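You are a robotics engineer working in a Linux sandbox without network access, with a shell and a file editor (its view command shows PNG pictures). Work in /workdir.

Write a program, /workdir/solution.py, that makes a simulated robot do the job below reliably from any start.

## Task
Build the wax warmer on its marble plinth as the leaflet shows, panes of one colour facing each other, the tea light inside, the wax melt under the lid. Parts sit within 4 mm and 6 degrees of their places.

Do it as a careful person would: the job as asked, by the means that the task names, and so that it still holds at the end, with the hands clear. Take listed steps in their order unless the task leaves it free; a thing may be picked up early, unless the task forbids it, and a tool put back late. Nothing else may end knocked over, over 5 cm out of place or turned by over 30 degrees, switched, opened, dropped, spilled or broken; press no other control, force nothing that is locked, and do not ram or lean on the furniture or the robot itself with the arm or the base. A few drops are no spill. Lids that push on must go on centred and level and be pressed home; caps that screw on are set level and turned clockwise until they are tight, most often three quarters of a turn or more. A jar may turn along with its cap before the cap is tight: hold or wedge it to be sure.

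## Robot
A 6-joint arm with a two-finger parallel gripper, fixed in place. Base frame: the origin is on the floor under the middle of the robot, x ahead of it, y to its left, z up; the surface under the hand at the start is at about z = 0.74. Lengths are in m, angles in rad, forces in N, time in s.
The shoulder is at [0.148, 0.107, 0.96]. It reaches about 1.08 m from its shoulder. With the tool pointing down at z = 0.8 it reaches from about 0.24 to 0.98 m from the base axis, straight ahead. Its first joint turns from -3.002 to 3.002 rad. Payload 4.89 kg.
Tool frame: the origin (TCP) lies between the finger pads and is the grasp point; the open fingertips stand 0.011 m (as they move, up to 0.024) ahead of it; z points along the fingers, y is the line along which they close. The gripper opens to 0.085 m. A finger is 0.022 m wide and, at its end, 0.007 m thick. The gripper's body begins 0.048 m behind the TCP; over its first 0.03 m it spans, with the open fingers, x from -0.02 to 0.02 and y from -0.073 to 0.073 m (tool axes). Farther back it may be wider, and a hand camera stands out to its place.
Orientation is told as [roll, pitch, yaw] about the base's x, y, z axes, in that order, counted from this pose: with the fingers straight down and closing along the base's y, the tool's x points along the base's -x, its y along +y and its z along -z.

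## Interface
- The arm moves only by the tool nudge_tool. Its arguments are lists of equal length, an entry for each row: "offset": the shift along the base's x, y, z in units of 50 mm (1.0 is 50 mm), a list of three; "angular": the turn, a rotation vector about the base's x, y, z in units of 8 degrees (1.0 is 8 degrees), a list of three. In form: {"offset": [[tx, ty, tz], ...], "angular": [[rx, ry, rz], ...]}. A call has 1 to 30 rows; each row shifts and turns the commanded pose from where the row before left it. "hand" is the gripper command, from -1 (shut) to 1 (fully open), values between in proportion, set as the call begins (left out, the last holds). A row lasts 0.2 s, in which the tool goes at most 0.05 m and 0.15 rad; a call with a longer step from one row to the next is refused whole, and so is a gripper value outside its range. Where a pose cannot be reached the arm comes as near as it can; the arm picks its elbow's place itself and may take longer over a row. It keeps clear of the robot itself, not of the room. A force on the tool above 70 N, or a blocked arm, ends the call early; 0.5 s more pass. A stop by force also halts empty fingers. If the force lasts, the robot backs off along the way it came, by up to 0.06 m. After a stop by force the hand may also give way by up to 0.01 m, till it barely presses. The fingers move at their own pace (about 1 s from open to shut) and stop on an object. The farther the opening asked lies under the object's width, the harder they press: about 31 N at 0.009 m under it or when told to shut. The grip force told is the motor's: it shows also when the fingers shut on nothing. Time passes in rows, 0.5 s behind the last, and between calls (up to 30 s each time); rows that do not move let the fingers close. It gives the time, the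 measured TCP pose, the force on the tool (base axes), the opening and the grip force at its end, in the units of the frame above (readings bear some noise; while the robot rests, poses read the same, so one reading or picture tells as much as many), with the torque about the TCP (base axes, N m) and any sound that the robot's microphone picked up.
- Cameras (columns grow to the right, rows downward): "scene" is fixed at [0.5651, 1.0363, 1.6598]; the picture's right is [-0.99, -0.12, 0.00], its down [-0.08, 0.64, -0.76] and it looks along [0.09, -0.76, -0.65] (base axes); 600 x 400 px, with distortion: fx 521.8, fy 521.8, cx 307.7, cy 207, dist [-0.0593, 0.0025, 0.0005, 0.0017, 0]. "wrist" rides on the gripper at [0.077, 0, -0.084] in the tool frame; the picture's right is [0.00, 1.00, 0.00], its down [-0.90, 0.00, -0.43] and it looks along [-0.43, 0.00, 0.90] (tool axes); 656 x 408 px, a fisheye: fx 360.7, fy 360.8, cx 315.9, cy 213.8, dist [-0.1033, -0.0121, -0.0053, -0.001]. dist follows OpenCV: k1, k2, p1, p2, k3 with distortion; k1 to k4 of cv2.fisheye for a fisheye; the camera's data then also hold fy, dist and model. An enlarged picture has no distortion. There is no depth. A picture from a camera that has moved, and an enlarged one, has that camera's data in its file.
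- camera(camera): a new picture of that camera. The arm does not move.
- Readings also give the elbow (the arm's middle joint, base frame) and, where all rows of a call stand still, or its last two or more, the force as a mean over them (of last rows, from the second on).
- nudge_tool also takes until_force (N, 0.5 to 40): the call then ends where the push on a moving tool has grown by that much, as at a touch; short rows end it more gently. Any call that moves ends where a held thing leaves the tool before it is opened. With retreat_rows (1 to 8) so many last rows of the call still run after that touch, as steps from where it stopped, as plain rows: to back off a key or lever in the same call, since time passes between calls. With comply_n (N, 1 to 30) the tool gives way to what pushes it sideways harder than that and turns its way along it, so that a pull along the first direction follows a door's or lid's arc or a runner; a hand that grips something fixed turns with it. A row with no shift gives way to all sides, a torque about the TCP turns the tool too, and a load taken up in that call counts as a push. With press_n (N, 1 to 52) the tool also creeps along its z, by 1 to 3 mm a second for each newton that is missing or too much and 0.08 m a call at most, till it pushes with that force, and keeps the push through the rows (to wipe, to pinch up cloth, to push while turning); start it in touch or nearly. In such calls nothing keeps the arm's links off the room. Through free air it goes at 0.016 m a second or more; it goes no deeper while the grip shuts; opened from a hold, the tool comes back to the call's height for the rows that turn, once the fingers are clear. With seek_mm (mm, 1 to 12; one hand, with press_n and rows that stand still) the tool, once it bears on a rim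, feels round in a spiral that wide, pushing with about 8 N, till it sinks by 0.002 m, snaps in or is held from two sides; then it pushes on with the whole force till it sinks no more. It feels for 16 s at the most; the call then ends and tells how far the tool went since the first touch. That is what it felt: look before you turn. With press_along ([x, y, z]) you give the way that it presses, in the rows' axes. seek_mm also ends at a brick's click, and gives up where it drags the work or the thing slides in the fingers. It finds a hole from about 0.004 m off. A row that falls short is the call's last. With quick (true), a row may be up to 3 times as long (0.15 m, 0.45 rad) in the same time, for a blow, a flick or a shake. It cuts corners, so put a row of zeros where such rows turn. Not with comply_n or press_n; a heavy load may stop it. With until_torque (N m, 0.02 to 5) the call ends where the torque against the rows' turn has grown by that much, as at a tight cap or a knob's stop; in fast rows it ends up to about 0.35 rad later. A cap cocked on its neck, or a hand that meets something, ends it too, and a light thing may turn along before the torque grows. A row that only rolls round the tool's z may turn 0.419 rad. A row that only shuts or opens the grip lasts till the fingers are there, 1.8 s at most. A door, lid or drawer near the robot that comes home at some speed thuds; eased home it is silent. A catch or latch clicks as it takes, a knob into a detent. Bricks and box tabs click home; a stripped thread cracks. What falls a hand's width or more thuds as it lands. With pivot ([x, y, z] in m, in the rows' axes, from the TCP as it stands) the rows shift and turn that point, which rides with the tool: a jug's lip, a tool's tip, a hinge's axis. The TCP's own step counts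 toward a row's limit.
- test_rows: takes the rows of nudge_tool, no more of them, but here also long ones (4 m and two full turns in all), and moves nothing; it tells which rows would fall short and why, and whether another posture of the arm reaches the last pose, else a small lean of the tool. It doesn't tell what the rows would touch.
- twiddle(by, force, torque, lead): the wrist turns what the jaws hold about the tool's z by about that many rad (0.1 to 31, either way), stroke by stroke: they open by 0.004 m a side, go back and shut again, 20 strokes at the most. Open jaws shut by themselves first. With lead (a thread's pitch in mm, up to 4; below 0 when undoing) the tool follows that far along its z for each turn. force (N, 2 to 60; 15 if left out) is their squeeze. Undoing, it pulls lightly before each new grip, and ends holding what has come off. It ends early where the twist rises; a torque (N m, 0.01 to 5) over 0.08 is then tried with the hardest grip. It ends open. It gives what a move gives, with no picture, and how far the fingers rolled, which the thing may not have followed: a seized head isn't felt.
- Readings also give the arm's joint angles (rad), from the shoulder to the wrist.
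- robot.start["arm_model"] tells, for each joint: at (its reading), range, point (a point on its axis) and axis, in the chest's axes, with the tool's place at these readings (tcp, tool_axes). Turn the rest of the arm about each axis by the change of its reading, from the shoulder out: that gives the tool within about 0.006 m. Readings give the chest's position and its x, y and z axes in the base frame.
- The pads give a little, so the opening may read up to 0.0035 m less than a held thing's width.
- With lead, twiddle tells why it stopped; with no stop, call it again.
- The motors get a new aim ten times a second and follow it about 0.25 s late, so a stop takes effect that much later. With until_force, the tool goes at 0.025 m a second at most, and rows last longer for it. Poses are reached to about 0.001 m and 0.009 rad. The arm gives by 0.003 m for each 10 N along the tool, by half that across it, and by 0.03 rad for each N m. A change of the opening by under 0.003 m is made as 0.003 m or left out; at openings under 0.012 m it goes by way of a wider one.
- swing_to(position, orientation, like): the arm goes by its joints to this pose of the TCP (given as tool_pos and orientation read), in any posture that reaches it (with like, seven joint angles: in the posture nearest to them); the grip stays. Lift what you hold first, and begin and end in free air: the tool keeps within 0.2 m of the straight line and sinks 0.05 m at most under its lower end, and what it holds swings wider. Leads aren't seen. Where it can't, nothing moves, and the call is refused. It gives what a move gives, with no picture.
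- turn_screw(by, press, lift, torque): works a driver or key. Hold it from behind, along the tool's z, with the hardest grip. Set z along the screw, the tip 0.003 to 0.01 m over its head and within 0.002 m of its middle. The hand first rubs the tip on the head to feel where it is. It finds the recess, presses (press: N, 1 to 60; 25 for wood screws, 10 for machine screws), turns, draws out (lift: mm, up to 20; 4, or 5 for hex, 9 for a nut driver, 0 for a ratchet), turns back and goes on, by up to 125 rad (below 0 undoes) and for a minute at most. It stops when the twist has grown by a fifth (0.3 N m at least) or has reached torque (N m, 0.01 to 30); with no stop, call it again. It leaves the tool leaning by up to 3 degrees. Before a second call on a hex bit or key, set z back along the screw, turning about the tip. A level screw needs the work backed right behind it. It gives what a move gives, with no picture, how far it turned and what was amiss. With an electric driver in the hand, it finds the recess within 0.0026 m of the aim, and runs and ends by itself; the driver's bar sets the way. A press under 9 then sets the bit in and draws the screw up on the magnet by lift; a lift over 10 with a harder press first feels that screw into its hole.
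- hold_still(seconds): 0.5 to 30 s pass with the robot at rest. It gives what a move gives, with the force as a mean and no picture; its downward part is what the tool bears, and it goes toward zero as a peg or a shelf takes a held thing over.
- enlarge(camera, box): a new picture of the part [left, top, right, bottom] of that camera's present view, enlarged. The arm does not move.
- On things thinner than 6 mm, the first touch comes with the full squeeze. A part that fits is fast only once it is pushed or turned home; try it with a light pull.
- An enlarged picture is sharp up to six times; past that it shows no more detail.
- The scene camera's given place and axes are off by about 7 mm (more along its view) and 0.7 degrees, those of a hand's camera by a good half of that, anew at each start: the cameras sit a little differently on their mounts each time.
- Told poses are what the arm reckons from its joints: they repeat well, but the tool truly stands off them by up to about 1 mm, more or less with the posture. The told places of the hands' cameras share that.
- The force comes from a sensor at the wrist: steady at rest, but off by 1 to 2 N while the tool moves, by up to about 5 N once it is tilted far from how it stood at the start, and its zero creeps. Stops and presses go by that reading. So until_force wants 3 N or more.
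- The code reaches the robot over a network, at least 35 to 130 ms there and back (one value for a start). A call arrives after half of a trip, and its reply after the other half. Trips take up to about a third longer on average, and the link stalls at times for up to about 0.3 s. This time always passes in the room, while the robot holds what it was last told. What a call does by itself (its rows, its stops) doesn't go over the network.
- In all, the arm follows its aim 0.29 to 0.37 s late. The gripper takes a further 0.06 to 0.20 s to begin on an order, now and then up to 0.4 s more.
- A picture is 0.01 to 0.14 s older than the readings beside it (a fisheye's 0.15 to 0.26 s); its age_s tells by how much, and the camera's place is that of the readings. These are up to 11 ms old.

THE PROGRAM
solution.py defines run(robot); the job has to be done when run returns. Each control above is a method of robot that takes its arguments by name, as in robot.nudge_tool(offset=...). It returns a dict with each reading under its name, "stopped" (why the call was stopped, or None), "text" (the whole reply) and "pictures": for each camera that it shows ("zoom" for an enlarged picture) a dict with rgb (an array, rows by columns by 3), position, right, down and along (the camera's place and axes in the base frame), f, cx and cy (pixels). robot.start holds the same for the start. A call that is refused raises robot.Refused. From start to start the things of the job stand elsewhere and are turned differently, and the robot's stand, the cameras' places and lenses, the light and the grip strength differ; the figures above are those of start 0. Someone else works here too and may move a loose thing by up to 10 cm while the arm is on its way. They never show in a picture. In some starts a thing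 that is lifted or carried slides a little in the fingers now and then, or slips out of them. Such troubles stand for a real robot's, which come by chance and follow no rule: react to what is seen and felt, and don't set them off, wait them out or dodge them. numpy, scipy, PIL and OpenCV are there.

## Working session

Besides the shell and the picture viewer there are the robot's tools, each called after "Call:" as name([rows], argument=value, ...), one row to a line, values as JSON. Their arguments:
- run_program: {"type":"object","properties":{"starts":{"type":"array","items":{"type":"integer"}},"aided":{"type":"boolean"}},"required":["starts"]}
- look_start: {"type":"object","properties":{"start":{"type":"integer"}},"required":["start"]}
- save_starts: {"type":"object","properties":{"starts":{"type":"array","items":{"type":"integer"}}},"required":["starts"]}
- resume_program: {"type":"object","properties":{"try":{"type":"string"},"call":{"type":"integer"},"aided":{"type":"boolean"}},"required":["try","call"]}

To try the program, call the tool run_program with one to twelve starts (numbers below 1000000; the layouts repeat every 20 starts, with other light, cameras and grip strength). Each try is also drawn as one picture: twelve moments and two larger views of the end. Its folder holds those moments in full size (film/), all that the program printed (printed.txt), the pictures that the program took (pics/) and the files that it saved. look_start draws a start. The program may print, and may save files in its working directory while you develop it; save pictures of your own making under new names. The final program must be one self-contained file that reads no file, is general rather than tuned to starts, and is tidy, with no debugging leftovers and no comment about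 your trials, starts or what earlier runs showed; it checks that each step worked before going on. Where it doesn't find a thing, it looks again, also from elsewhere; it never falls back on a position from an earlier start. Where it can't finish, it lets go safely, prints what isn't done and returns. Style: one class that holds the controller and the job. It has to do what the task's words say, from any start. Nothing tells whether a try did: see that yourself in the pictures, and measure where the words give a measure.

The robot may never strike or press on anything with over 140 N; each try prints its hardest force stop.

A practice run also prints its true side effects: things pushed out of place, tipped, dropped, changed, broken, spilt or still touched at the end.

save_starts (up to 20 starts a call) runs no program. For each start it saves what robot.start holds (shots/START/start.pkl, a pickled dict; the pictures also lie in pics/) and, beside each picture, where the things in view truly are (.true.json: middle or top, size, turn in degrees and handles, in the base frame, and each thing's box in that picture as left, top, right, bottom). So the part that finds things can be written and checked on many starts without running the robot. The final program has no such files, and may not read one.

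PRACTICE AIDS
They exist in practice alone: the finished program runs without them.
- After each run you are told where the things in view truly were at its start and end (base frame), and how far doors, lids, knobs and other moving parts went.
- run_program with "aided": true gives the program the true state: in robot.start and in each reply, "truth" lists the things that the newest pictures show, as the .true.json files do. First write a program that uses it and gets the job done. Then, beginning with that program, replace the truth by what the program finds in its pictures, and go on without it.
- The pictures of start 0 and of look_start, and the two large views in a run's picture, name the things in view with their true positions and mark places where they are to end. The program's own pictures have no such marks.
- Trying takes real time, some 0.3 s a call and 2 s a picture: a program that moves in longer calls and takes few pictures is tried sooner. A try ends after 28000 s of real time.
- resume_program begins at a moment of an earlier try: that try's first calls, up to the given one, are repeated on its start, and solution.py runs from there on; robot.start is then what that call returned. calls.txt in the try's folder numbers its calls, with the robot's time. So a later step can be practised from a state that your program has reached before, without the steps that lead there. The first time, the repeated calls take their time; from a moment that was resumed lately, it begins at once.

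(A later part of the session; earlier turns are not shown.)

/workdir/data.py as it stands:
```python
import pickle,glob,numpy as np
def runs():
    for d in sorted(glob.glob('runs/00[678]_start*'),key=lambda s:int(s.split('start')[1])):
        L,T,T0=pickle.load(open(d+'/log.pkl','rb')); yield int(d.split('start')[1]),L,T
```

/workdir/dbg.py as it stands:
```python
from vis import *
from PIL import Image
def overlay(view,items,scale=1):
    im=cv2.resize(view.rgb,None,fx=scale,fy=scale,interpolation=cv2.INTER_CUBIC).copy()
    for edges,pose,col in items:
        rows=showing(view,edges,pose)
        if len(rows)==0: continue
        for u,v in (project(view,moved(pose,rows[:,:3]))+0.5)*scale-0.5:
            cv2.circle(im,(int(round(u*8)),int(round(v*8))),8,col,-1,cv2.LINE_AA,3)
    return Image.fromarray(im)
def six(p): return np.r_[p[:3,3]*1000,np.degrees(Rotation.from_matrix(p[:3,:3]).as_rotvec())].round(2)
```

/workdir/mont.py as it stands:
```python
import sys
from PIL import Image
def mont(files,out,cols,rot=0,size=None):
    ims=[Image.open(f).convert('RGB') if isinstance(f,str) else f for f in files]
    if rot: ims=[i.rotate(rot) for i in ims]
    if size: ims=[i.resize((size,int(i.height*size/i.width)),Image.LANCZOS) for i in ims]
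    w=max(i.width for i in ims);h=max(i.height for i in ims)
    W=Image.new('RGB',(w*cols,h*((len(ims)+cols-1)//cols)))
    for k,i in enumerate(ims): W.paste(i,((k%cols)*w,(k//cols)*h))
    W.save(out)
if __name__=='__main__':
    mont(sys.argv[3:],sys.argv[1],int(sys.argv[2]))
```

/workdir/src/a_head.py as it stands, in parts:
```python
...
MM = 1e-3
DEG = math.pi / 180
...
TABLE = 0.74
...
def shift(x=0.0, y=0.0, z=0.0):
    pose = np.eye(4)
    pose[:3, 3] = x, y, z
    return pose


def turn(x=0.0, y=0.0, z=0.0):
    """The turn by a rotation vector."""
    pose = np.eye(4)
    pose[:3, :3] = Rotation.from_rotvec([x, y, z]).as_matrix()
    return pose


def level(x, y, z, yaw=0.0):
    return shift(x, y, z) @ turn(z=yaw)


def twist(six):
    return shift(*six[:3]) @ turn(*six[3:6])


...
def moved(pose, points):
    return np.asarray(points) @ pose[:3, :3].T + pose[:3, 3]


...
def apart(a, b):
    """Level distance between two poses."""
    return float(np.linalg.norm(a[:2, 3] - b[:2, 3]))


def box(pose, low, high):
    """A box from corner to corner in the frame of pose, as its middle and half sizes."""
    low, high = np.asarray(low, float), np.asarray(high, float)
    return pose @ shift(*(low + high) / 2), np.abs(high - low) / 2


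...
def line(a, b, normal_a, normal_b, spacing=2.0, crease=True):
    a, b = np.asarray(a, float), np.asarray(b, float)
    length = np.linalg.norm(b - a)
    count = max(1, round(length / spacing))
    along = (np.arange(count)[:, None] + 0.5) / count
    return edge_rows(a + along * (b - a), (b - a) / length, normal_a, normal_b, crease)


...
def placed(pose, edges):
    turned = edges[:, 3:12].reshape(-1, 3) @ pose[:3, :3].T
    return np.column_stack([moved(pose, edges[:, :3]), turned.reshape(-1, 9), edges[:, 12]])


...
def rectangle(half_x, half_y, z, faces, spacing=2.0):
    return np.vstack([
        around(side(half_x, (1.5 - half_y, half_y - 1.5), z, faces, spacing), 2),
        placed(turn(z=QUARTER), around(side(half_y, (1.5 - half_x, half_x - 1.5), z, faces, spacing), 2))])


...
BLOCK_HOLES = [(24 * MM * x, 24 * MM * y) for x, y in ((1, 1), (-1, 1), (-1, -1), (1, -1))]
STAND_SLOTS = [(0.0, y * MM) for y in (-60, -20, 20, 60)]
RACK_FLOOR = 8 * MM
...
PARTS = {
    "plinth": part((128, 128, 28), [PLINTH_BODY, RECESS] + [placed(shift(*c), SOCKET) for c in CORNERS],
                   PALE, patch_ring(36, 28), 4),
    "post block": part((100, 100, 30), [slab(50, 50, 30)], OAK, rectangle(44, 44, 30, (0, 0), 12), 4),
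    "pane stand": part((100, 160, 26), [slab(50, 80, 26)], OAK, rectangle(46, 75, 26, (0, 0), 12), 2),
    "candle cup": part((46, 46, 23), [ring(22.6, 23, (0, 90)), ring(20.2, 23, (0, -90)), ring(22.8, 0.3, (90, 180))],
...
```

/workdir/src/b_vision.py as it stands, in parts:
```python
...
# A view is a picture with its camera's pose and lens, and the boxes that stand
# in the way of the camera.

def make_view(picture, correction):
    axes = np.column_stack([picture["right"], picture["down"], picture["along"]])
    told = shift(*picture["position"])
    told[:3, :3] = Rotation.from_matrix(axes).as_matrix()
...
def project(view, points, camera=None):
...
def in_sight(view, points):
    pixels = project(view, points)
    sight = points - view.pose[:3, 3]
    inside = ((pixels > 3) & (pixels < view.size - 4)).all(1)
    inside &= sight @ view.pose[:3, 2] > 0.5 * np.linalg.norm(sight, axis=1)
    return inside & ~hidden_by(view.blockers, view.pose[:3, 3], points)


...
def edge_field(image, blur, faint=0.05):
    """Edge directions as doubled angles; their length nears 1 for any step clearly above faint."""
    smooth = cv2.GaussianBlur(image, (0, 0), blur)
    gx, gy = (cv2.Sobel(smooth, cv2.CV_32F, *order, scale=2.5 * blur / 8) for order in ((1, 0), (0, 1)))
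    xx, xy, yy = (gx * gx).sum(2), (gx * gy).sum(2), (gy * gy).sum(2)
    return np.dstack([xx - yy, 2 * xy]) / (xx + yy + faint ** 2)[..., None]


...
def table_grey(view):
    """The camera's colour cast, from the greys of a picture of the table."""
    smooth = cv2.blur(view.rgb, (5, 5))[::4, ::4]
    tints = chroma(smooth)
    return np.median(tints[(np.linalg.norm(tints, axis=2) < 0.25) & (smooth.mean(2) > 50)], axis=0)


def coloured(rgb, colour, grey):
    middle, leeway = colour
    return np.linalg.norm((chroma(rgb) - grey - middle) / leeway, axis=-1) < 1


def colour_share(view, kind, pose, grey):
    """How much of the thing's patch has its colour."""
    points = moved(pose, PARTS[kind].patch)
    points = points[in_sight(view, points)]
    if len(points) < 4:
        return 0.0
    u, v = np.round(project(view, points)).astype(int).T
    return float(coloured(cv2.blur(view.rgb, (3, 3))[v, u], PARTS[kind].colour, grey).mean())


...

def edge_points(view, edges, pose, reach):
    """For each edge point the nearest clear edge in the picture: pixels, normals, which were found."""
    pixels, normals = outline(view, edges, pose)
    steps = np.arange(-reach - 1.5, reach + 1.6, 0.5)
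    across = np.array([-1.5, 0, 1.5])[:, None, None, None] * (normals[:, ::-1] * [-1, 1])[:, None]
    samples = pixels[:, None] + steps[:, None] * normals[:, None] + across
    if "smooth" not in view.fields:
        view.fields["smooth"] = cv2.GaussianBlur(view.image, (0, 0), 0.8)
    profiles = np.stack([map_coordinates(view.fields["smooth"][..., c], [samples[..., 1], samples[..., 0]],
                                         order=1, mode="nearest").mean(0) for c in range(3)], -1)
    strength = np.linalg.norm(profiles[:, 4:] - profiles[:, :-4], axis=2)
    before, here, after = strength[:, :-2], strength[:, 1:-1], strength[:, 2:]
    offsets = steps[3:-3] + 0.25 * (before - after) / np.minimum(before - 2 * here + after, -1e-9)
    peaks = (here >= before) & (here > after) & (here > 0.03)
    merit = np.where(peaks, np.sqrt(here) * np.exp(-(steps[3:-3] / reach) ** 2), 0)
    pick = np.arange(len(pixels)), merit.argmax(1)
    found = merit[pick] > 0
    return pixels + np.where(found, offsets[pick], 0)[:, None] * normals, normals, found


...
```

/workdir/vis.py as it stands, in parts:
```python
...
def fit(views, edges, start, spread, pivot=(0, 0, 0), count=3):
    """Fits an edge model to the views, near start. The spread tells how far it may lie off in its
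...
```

View /workdir/pics/m1.png

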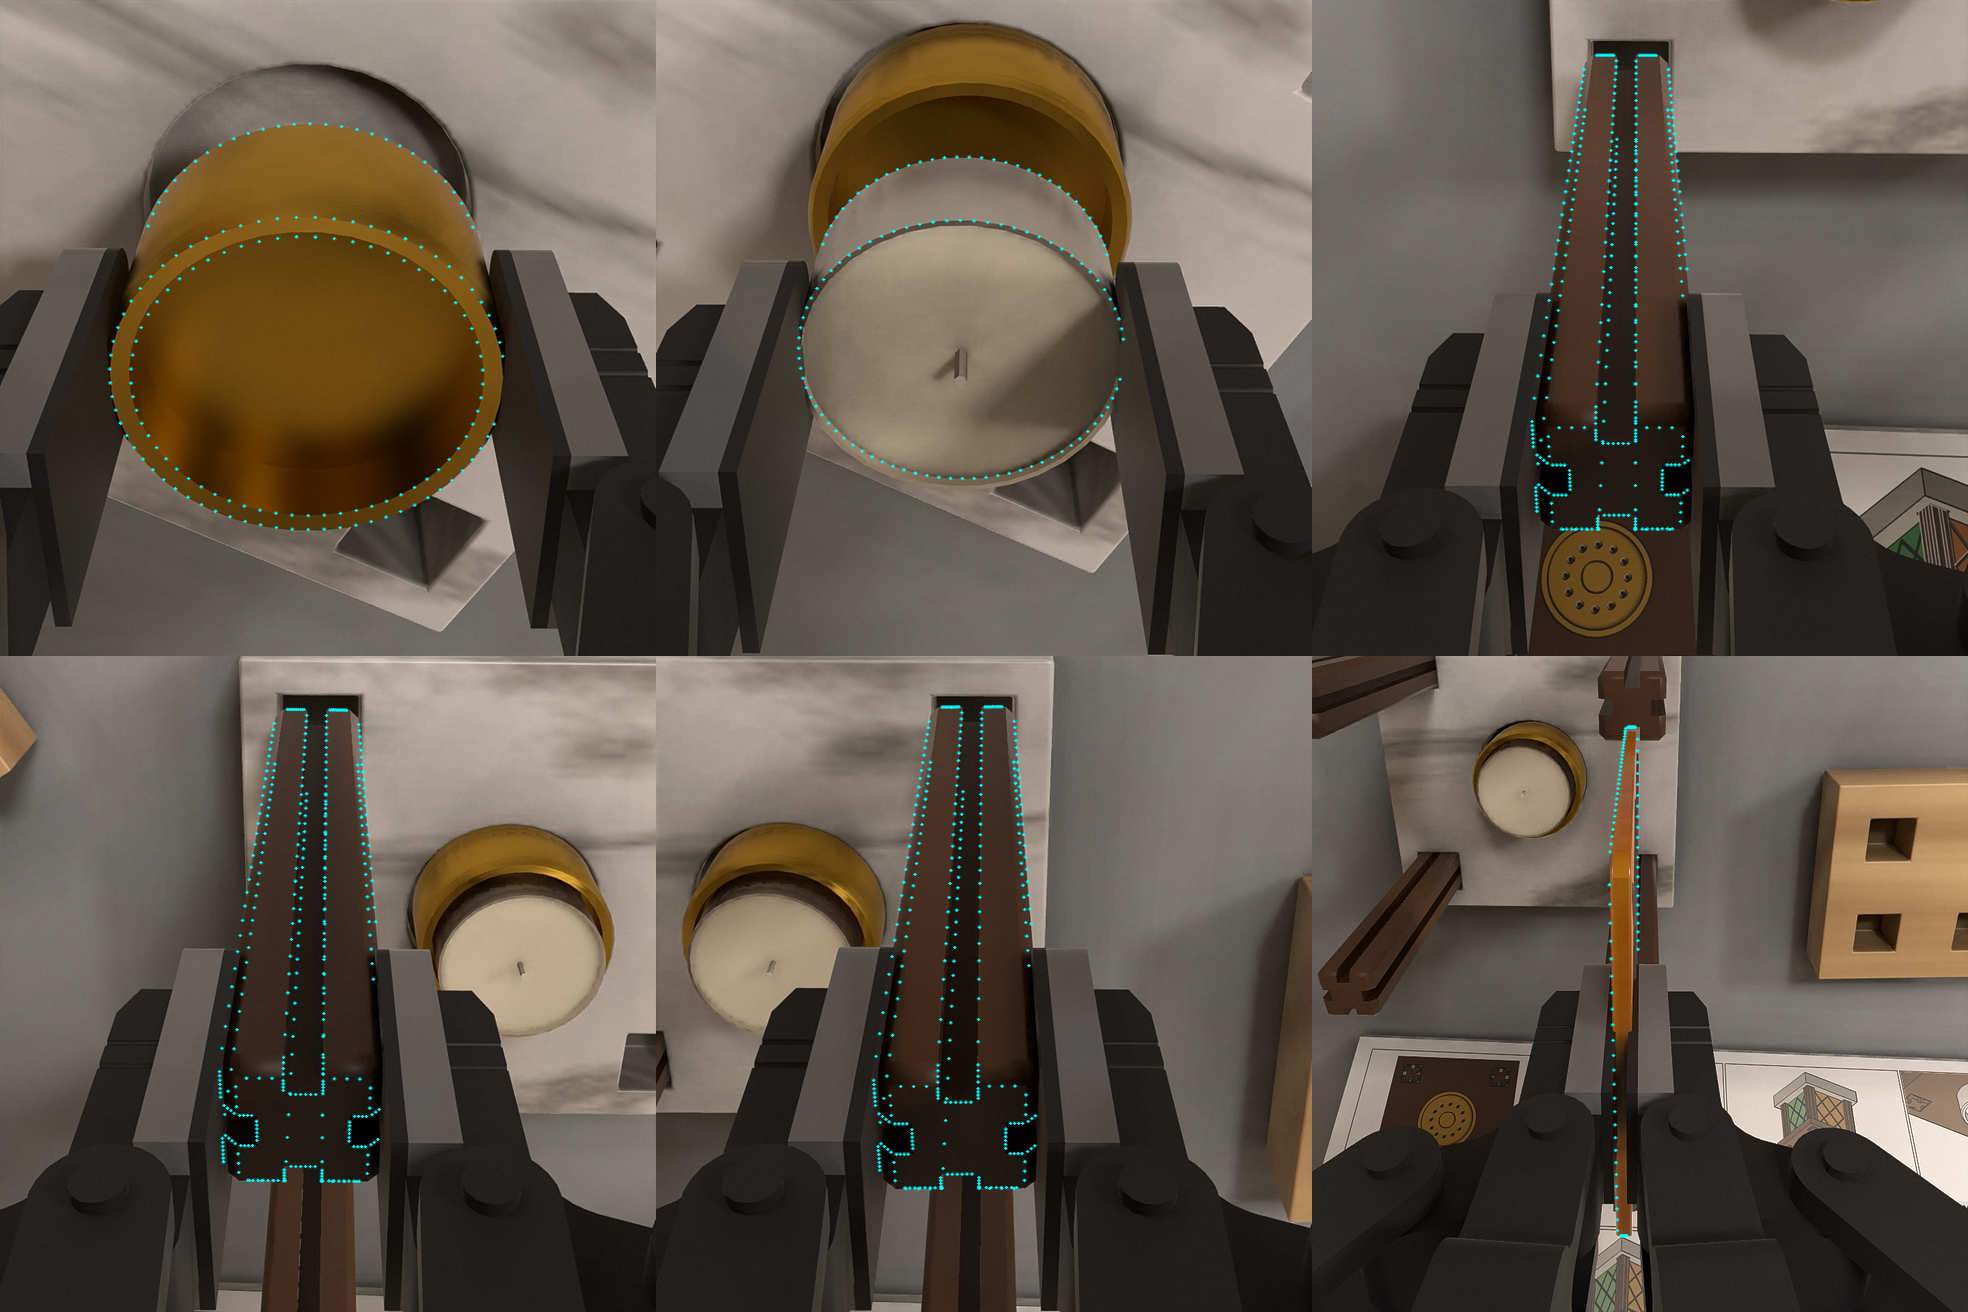

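View /workdir/pics/m2.png

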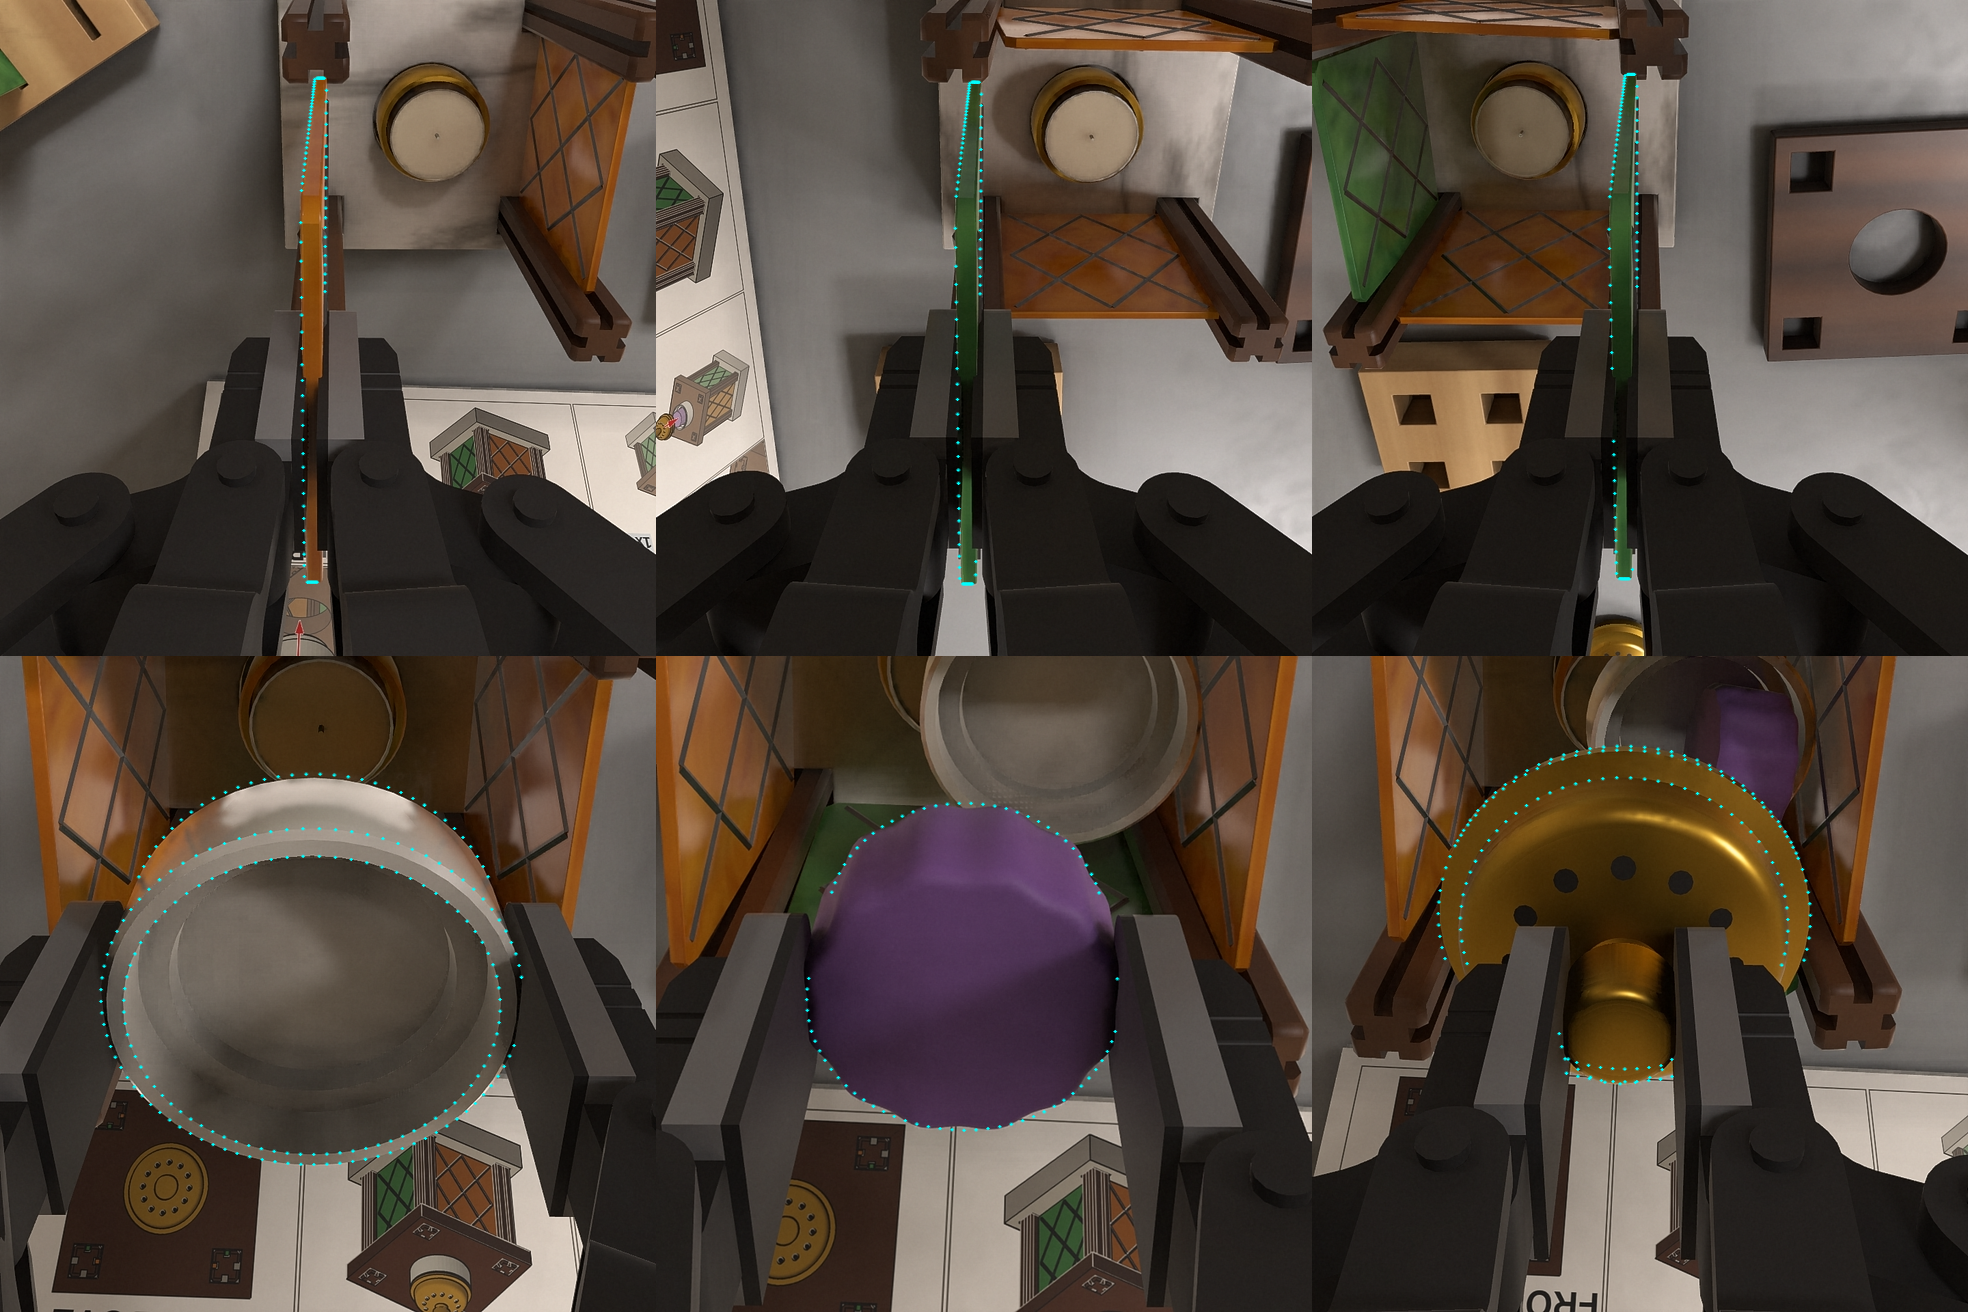

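```bash
cd /workdir; cat > m2.py <<'E'
import pickle,numpy as np
for s in (0,7):
    S=pickle.load(open(f'shots/{s}/start.pkl','rb'))
    print(S['arm_model'] if s==0 else [j['point'] for j in S['arm_model']['joints']] if 'joints' in S['arm_model'] else S['arm_model'])
    print([ (k,S[k]) for k in S if k not in('pictures','arm_model','text')])
A=[]
for s in range(20):
    S=pickle.load(open(f'shots/{s}/start.pkl','rb')); print(s,S['tool_pos'],S['orientation'],S.get('chest position'),end=' | ')
from data import runs
from PIL import Image
from mont import mont
for s,L,T in runs():
    if s==23:
        print(T['leaflet'])
        mont([Image.fromarray(l['rgb']) for l in L if l['tag']=='survey'],'pics/m1.png',3)
E
python m2.py
```

```text
{'at': [-0.68941, -0.28833, 0.0, 2.17887, 1.89072, 1.57097, -0.68871], 'range': [[-2.96706, 2.96706], [-1.65806, 1.95477], [0.0, 0.0], [0.03491, 2.86234], [-1.15192, 4.76475], [-2.96706, 2.96706], [-3.05433, 3.05433]], 'point': [[0.06, 0.0, 0.0], [0.1478, 0.1065, 0.0], [0.1478, 0.1065, 0.0], [-0.0288, 0.0822, 0.4075], [0.2584, -0.1544, 0.2842], [0.3392, -0.0564, 0.2842], [0.4163, -0.12, 0.1842]], 'axis': [[0.0, 0.0, 1.0], [0.636, 0.7717, 0.0], [0.0, 0.0, 0.0], [0.636, 0.7717, 0.0], [-0.636, -0.7717, 0.0], [-0.7717, 0.636, -0.0001], [-0.0001, -0.0002, -1.0]], 'slides': [False, False, False, False, False, False, False], 'tcp': [0.4163, -0.1201, 0.0422], 'tool_axes': [[-1.0, 0.0006, 0.0001], [0.0006, 1.0, -0.0002], [-0.0001, -0.0002, -1.0]]}
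[('stopped', None), ('time', 0.0), ('tool_pos', [0.4164, -0.1201, 1.0022]), ('orientation', [0.0, 0.0, 0.0]), ('wrist_force', [0.0, 0.0, 0.0]), ('moment', [0.0, 0.0, 0.0]), ('opening', 0.0853), ('grip_force', 0.0), ('joint angles', [-0.689, -0.288, 0.0, 2.178, 1.89, 1.571, -0.689]), ('elbow', [-0.0291, 0.0821, 1.3671]), ('chest position', [-0.0001, 0.0, 0.96]), ('chest axes', [[1.0, 0.0, 0.0], [0.0, 1.0, 0.0], [0.0, 0.0, 1.0]])]
{'at': [-0.91543, 0.19443, 0.0, 1.70187, 1.89787, 1.57097, -0.91543], 'range': [[-2.96706, 2.96706], [-1.65806, 1.95477], [0.0, 0.0], [0.03491, 2.86234], [-1.15192, 4.76475], [-2.96706, 2.96706], [-3.05433, 3.05433]], 'point': [[0.06, 0.0, 0.0], [0.1694, 0.0841, 0.0], [0.1694, 0.0841, 0.0], [0.1156, -0.0609, 0.417], [0.342, -0.3553, 0.2916], [0.4426, -0.2779, 0.2916], [0.5037, -0.3574, 0.1918]], 'axis': [[0.0, 0.0, 1.0], [0.7928, 0.6094, 0.0], [0.0, 0.0, 0.0], [0.7928, 0.6094, 0.0], [-0.7928, -0.6094, 0.0], [-0.6094, 0.7928, -0.0016], [0.0009, -0.0014, -1.0]], 'slides': [False, False, False, False, False, False, False], 'tcp': [0.5038, -0.3575, 0.0498], 'tool_axes': [[-1.0, 0.0001, -0.0009], [0.0001, 1.0, -0.0014], [0.0009, -0.0014, -1.0]]}
[('stopped', None), ('time', 0.0), ('tool_pos', [0.5037, -0.3575, 1.01]), ('orientation', [-0.002, -0.002, 0.0]), ('wrist_force', [0.0, 0.0, 0.0]), ('moment', [0.0, 0.0, 0.0]), ('opening', 0.085), ('grip_force', 0.1), ('joint angles', [-0.916, 0.194, 0.0, 1.702, 1.897, 1.571, -0.915]), ('elbow', [0.1159, -0.0611, 1.377]), ('chest position', [-0.0002, 0.0002, 0.9599]), ('chest axes', [[1.0, 0.0, 0.0], [0.0, 1.0, 0.0], [0.0, 0.0, 1.0]])]
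0 [0.4164, -0.1201, 1.0022] [0.0, 0.0, 0.0] [-0.0001, 0.0, 0.96] | 1 [0.5405, -0.2062, 0.9917] [-0.002, 0.0, 0.0] [0.0001, 0.0, 0.96] | 2 [0.5402, 0.1481, 1.0876] [0.0, 0.002, 0.0] [0.0001, 0.0001, 0.9599] | 3 [0.387, 0.2208, 1.0116] [0.0, 0.0, 0.0] [0.0, 0.0001, 0.96] | 4 [0.5202, 0.3062, 1.088] [0.0, -0.002, 0.0] [-0.0, -0.0, 0.96] | 5 [0.4669, -0.2443, 1.0147] [0.0, 0.0, 0.0] [0.0001, -0.0002, 0.9601] | 6 [0.4535, -0.0842, 1.0727] [0.0, 0.0, 0.0] [-0.0001, 0.0002, 0.9601] | 7 [0.5037, -0.3575, 1.01] [-0.002, -0.002, 0.0] [-0.0002, 0.0002, 0.9599] | 8 [0.4744, -0.3563, 1.0755] [0.0, 0.0, 0.0] [-0.0002, 0.0002, 0.9601] | 9 [0.5014, 0.3279, 1.0339] [0.0, 0.0, 0.0] [0.0, -0.0001, 0.9601] | 10 [0.5577, 0.0542, 1.0376] [0.0, 0.0, 0.0] [-0.0002, -0.0001, 0.9599] | 11 [0.3646, -0.5011, 0.9932] [0.0, 0.0, 0.0] [0.0, -0.0001, 0.9599] | 12 [0.5757, 0.1065, 0.9955] [-0.002, 0.002, 0.0] [0.0001, 0.0, 0.9602] | 13 [0.3354, -0.3681, 1.0378] [0.0, 0.0, 0.0] [-0.0001, 0.0001, 0.9601] | 14 [0.5722, -0.034, 1.0707] [0.0, 0.002, 0.001] [-0.0, -0.0001, 0.9601] | 15 [0.6234, -0.0772, 1.0213] [0.002, 0.0, 0.002] [0.0, -0.0001, 0.9601] | 16 [0.5562, -0.2169, 1.0466] [0.0, 0.0, 0.0] [0.0001, -0.0001, 0.9601] | 17 [0.4199, -0.4615, 1.0737] [-0.002, -0.001, 0.0] [-0.0, 0.0002, 0.96] | 18 [0.4601, 0.2533, 1.0202] [0.0, 0.0, 0.0] [0.0001, 0.0001, 0.96] | 19 [0.5786, -0.1099, 1.0188] [0.0, 0.0, 0.0] [-0.0002, -0.0001, 0.96] | [{'name': 'leaflet', 'centre': [0.848, -0.009, 0.873], 'size': [0.42, 0.193, 0.265], 'yaw': -93.0, 'tilt': 0, 'foot_top_z': [0.74, 1.005]}]
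```

View /workdir/pics/m1.png

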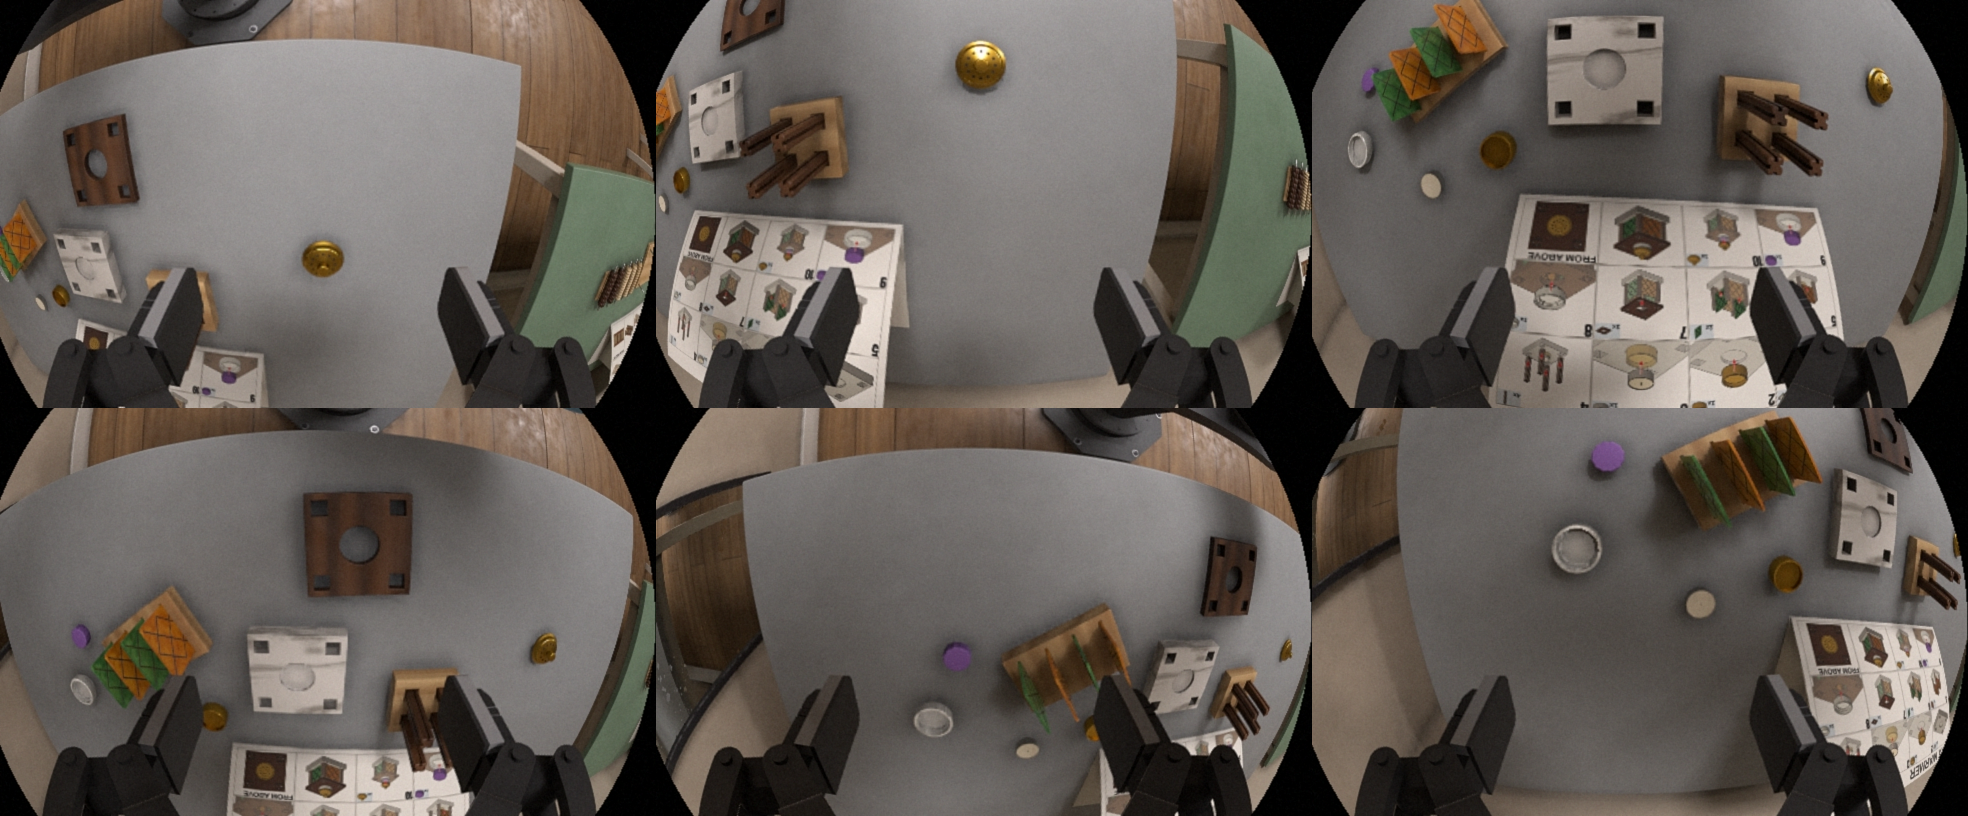

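```bash
cd /workdir; python - <<'E'
s=open('src/b_vision.py').read()
a=s.index('def colour_share'); b=s.index('def edge_points')
new='''def colour_share(views, kind, pose, grey):
    """How much of the thing's patch has its colour."""
    points, hits = moved(pose, PARTS[kind].patch), []
    for view in views:
        u, v = np.round(project(view, points[in_sight(view, points)])).astype(int).T
        hits.extend(coloured(cv2.blur(view.rgb, (3, 3))[v, u], PARTS[kind].colour, grey))
    return float(np.mean(hits)) if len(hits) > 3 else 0.0


def make_plan(views, low, high):
    """A grid over a part of the table, on which the views are laid over each other."""
    x, y = (np.arange(a, b + 4 * CELL, CELL) for a, b in zip(low, high))
    return Record(views=views, x=x[:len(x) // 4 * 4], y=y[:len(y) // 4 * 4], fields={})


def plan_field(plan, z):
    """The edges on the level plane at z (rows along y), as a mean that favours the steep views."""
    if z not in plan.fields:
        x, y = np.meshgrid(plan.x.reshape(-1, 4).mean(1), plan.y.reshape(-1, 4).mean(1))
        points = np.dstack([x, y, np.full_like(x, z)])
        total, weights = 0, 0.02
        for view in plan.views:
            sight = view.pose[:3, 3] - points
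            seen = in_sight(view, points.reshape(-1, 3)).reshape(x.shape)
            weight = cv2.erode(seen * (sight[..., 2] / np.linalg.norm(sight, axis=2)) ** 4, np.ones((3, 3)))
            weight, pixels = (cv2.resize(a.astype(np.float32), None, fx=4, fy=4)
                              for a in (weight, project(view, points)))
            blur = max(0.3, 0.4 * CELL * view.focal[0] / max(view.pose[2, 3] - z, 0.05))
            flat = cv2.remap(cv2.GaussianBlur(view.image, (0, 0), blur), pixels, None, cv2.INTER_LINEAR)
            total, weights = total + edge_field(flat, 0.9) * weight[..., None], weights + weight
        plan.fields[z] = total / weights[..., None]
    return plan.fields[z]


def scan(plan, edges, yaws, count, z=TABLE):
    """The best places of a level thing by its level upper edges: (score, pose), best first."""
    edges = edges[(edges[:, 8] > 0.6) & (np.abs(edges[:, 5]) < 0.1)]
    heights = np.round(edges[:, 2] / (2 * MM)) * 2 * MM
    radius = int(np.linalg.norm(edges[:, :2], axis=1).max() / CELL) + 2
    best, best_yaw = -1.0, 0.0
    for yaw in yaws:
        score = 0
        for height in np.unique(heights):
            rows = placed(turn(z=yaw), edges[heights == height])
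            u, v = (np.round(rows[:, :2] / CELL).astype(int) + radius).T
            normal = 2 * np.arctan2(rows[:, 3], -rows[:, 4])
            kernel = np.zeros((2, 2 * radius + 1, 2 * radius + 1), np.float32)
            np.add.at(kernel, (slice(None), v, u), [np.cos(normal), np.sin(normal)])
            field = plan_field(plan, round(z + height, 3))
            score = score + sum(cv2.filter2D(field[..., k], -1, kernel[k], borderType=cv2.BORDER_CONSTANT)
                                for k in range(2)) / len(edges)
        best, best_yaw = np.maximum(best, score), np.where(score > best, yaw, best_yaw)
    v, u = np.nonzero((best == cv2.dilate(best, np.ones((15, 15)))) & (best > 0.12))
    order = np.argsort(-best[v, u])[:count]
    return [(float(best[i, j]), level(plan.x[j], plan.y[i], z, best_yaw[i, j])) for i, j in zip(v[order], u[order])]


'''
s=s[:a]+new+s[b:]
s=s.replace("# in the way of the camera.\n","# in the way of the camera.\n\nCELL = 2 * MM\n\n")
open('src/b_vision.py','w').write(s)
E
cat src/a_head.py src/b_vision.py > vis.py
cat > t4.py <<'E'
from vis import *
from data import runs
import time,sys
N={'plinth':'marble plinth','post block':'grooved post','pane stand':'orange pane','candle cup':'candle cup','tea light':'cream tea light','top frame':'top frame','melting dish':'melting dish','wax melt':'wax melt','lid':'pierced lid'}
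def truth(T,k):
    ts=T[N[k]]+(T['green pane'] if k=='pane stand' else []); c=np.mean([t['centre'] for t in ts],0)
    return level(c[0],c[1],TABLE,np.radians(ts[0]['yaw']))
def fingers(l,w=0.085):
    tool=shift(*l['tp']); tool[:3,:3]=l['tR']
    return [b for s in(-1,1) for b in (box(tool,(-.012,s*w/2,.012),(.012,s*(w/2+.008),-.03)),box(tool,(-.018,s*(w/2+.004),-.008),(.018,s*(w/2+.035),-.06)))]
def survey(L):
    V=[]
    for l in L:
        if l['tag']=='survey':
            v=make_view(l,np.eye(4)); v.blockers=fingers(l); V.append(v)
    return V
if __name__=='__main__':
  R={}
  for s,L,T in runs():
    t0=time.time()
    V=survey(L)
    grey=np.median([table_grey(v) for v in V],0)
    plan=make_plan(V,(0.16,-0.78),(1.04,0.62))
    for k in N:
        p=PARTS[k]; yaws=np.arange(0,2*np.pi/p.sides,3*DEG) if p.sides else [0.]
        C=[]; edges=p.edges
        if k=='post block': edges=np.vstack([edges]+[placed(shift(*h,RACK_FLOOR),rectangle(8.3,8.3,123,(0,90),3)) for h in BLOCK_HOLES])
        if k=='pane stand': edges=np.vstack([edges]+[placed(shift(*h,RACK_FLOOR),line((-38,0,88),(38,0,88),(0,0,1),(0,1,0),5)) for h in STAND_SLOTS])
        for sc,pose in scan(plan,edges,yaws,8):
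            C.append((sc,colour_share(V,k,pose,grey),apart(pose,truth(T,k))))
        good=max([c for c in C if c[2]<0.015 and c[1]>0.2],default=(0,0,0)); bad=max([c for c in C if c[2]>=0.015 and c[1]>0.2],default=(0,0,0))
        R.setdefault(k,[]).append(good+bad)
        if bad[0]>good[0]*0.8 or good[0]==0: print(s,k,np.round(good,2),np.round(bad,2))
  print(time.time()-t0)
  for k,r in R.items():
    r=np.array(r); print(k,'good min',r[:,0].min().round(2),'med',np.median(r[:,0]).round(2),'col min',r[:,1].min().round(2),'bad max',r[:,3].max().round(2),'err',r[:,2].max().round(4))
E
python t4.py
```

```text
20 post block [0.36 0.82 0.01] [0.32 0.64 0.23]
20 candle cup [0.75 0.83 0.01] [0.66 0.92 0.12]
21 post block [0.31 0.75 0.01] [0.31 0.92 0.54]
21 melting dish [0.56 1.   0.01] [0.5  0.92 0.57]
21 lid [0.57 0.44 0.01] [0.63 0.54 0.53]
22 post block [0.43 0.87 0.  ] [0.35 0.59 0.29]
22 wax melt [0.81 1.   0.  ] [0.65 0.45 0.45]
22 lid [0.74 0.83 0.  ] [0.63 0.76 0.49]
23 lid [0.72 0.62 0.01] [0.71 0.67 0.55]
24 lid [0.72 0.56 0.01] [0.72 0.59 0.76]
25 melting dish [0.55 0.95 0.01] [0.46 1.   0.22]
25 lid [0.67 0.54 0.01] [0.66 0.73 0.56]
27 post block [0.43 0.77 0.01] [0.41 0.67 0.33]
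27 candle cup [0.81 1.   0.01] [0.68 0.68 0.46]
27 lid [0.71 0.58 0.01] [0.7  0.72 0.39]
28 pane stand [0.59 0.54 0.  ] [0.49 0.42 0.04]
28 lid [0.74 0.64 0.  ] [0.7  0.69 0.35]
29 lid [0.75 0.64 0.  ] [0.69 0.76 0.5 ]
30 lid [0.71 0.53 0.01] [0.72 0.63 0.99]
31 lid [0.77 0.6  0.  ] [0.69 0.7  0.77]
32 post block [0.41 0.76 0.  ] [0.43 0.56 0.19]
32 lid [0.79 0.61 0.  ] [0.69 0.57 0.79]
33 post block [0.53 0.85 0.  ] [0.43 0.31 0.3 ]
33 lid [0.71 0.55 0.  ] [0.66 0.78 0.65]
34 lid [0.73 0.54 0.  ] [0.75 0.66 0.7 ]
35 lid [0.61 0.44 0.01] [0.64 0.74 0.9 ]
36 post block [0.38 0.73 0.  ] [0.33 0.33 0.66]
36 tea light [0.7  0.99 0.01] [0.73 0.88 0.61]
36 wax melt [0.61 0.74 0.01] [0.7  1.   0.48]
36 lid [0.68 0.48 0.  ] [0.62 0.38 0.79]
37 post block [0.44 0.91 0.  ] [0.36 0.63 0.17]
37 lid [0.72 0.66 0.01] [0.7  0.74 0.89]
38 lid [0.75 0.72 0.  ] [0.69 0.57 0.82]
39 post block [0.34 0.8  0.  ] [0.3  0.32 0.2 ]
39 lid [0.68 0.56 0.  ] [0.72 0.66 0.78]
6.319829225540161
plinth good min 0.51 med 0.71 col min 0.97 bad max 0.41 err 0.01
post block good min 0.31 med 0.44 col min 0.73 bad max 0.43 err 0.0125
pane stand good min 0.5 med 0.61 col min 0.42 bad max 0.49 err 0.0101
candle cup good min 0.62 med 0.83 col min 0.72 bad max 0.68 err 0.0112
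tea light good min 0.7 med 0.9 col min 0.78 bad max 0.73 err 0.013
top frame good min 0.55 med 0.73 col min 0.74 bad max 0.31 err 0.0112
melting dish good min 0.55 med 0.7 col min 0.6 bad max 0.54 err 0.0142
wax melt good min 0.61 med 0.82 col min 0.74 bad max 0.7 err 0.01
lid good min 0.57 med 0.72 col min 0.44 bad max 0.75 err 0.0126
```

```bash
cd /workdir; cat > t7.py <<'E'
from dbg import *
import pickle,time
from mont import mont
L=pickle.load(open('runs/004_start3/log.pkl','rb'))
L9=pickle.load(open('runs/009_start3/log.pkl','rb'))
corr=twist(np.array([3.13e-3,1.46e-3,2.87e-3,-.25*DEG,.11*DEG,-.34*DEG]))
ims=[]
for idx,kind,xy in (((20,21),'melting dish',(.646,-.501)),((25,26),'lid',(.557,.308)),((23,),'tea light',(.718,-.351)),((22,),'wax melt',(.537,-.464))):
    V=[make_view(L[i],corr) for i in idx]
    r=fit(V,PARTS[kind].edges,level(*xy,TABLE),(4,4,0,0,0,0)); print(kind,six(r.pose),r.quality)
    ims+=[overlay(v,[(PARTS[kind].edges,r.pose,(0,255,255))]) for v in V]
mont(ims,'pics/m1.png',3)
a=Image.fromarray(L9[17]['rgb']).crop((300,0,656,356)).resize((900,900),Image.LANCZOS)
b=Image.fromarray(L[19]['rgb']).resize((900,900),Image.LANCZOS)
mont([a,b],'pics/m2.png',2)
E
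python t7.py
```

```text
melting dish [ 645.65 -499.98  740.     -0.     -0.     -0.  ] 0.7984084880636605
lid [556.12 308.69 740.     0.     0.    -0.  ] 0.8167539267015707
tea light [ 719.39 -349.38  740.      0.      0.      0.  ] 0.9823008849557522
wax melt [ 536.62 -462.63  740.      0.      0.     -0.  ] 0.6233766233766234
```

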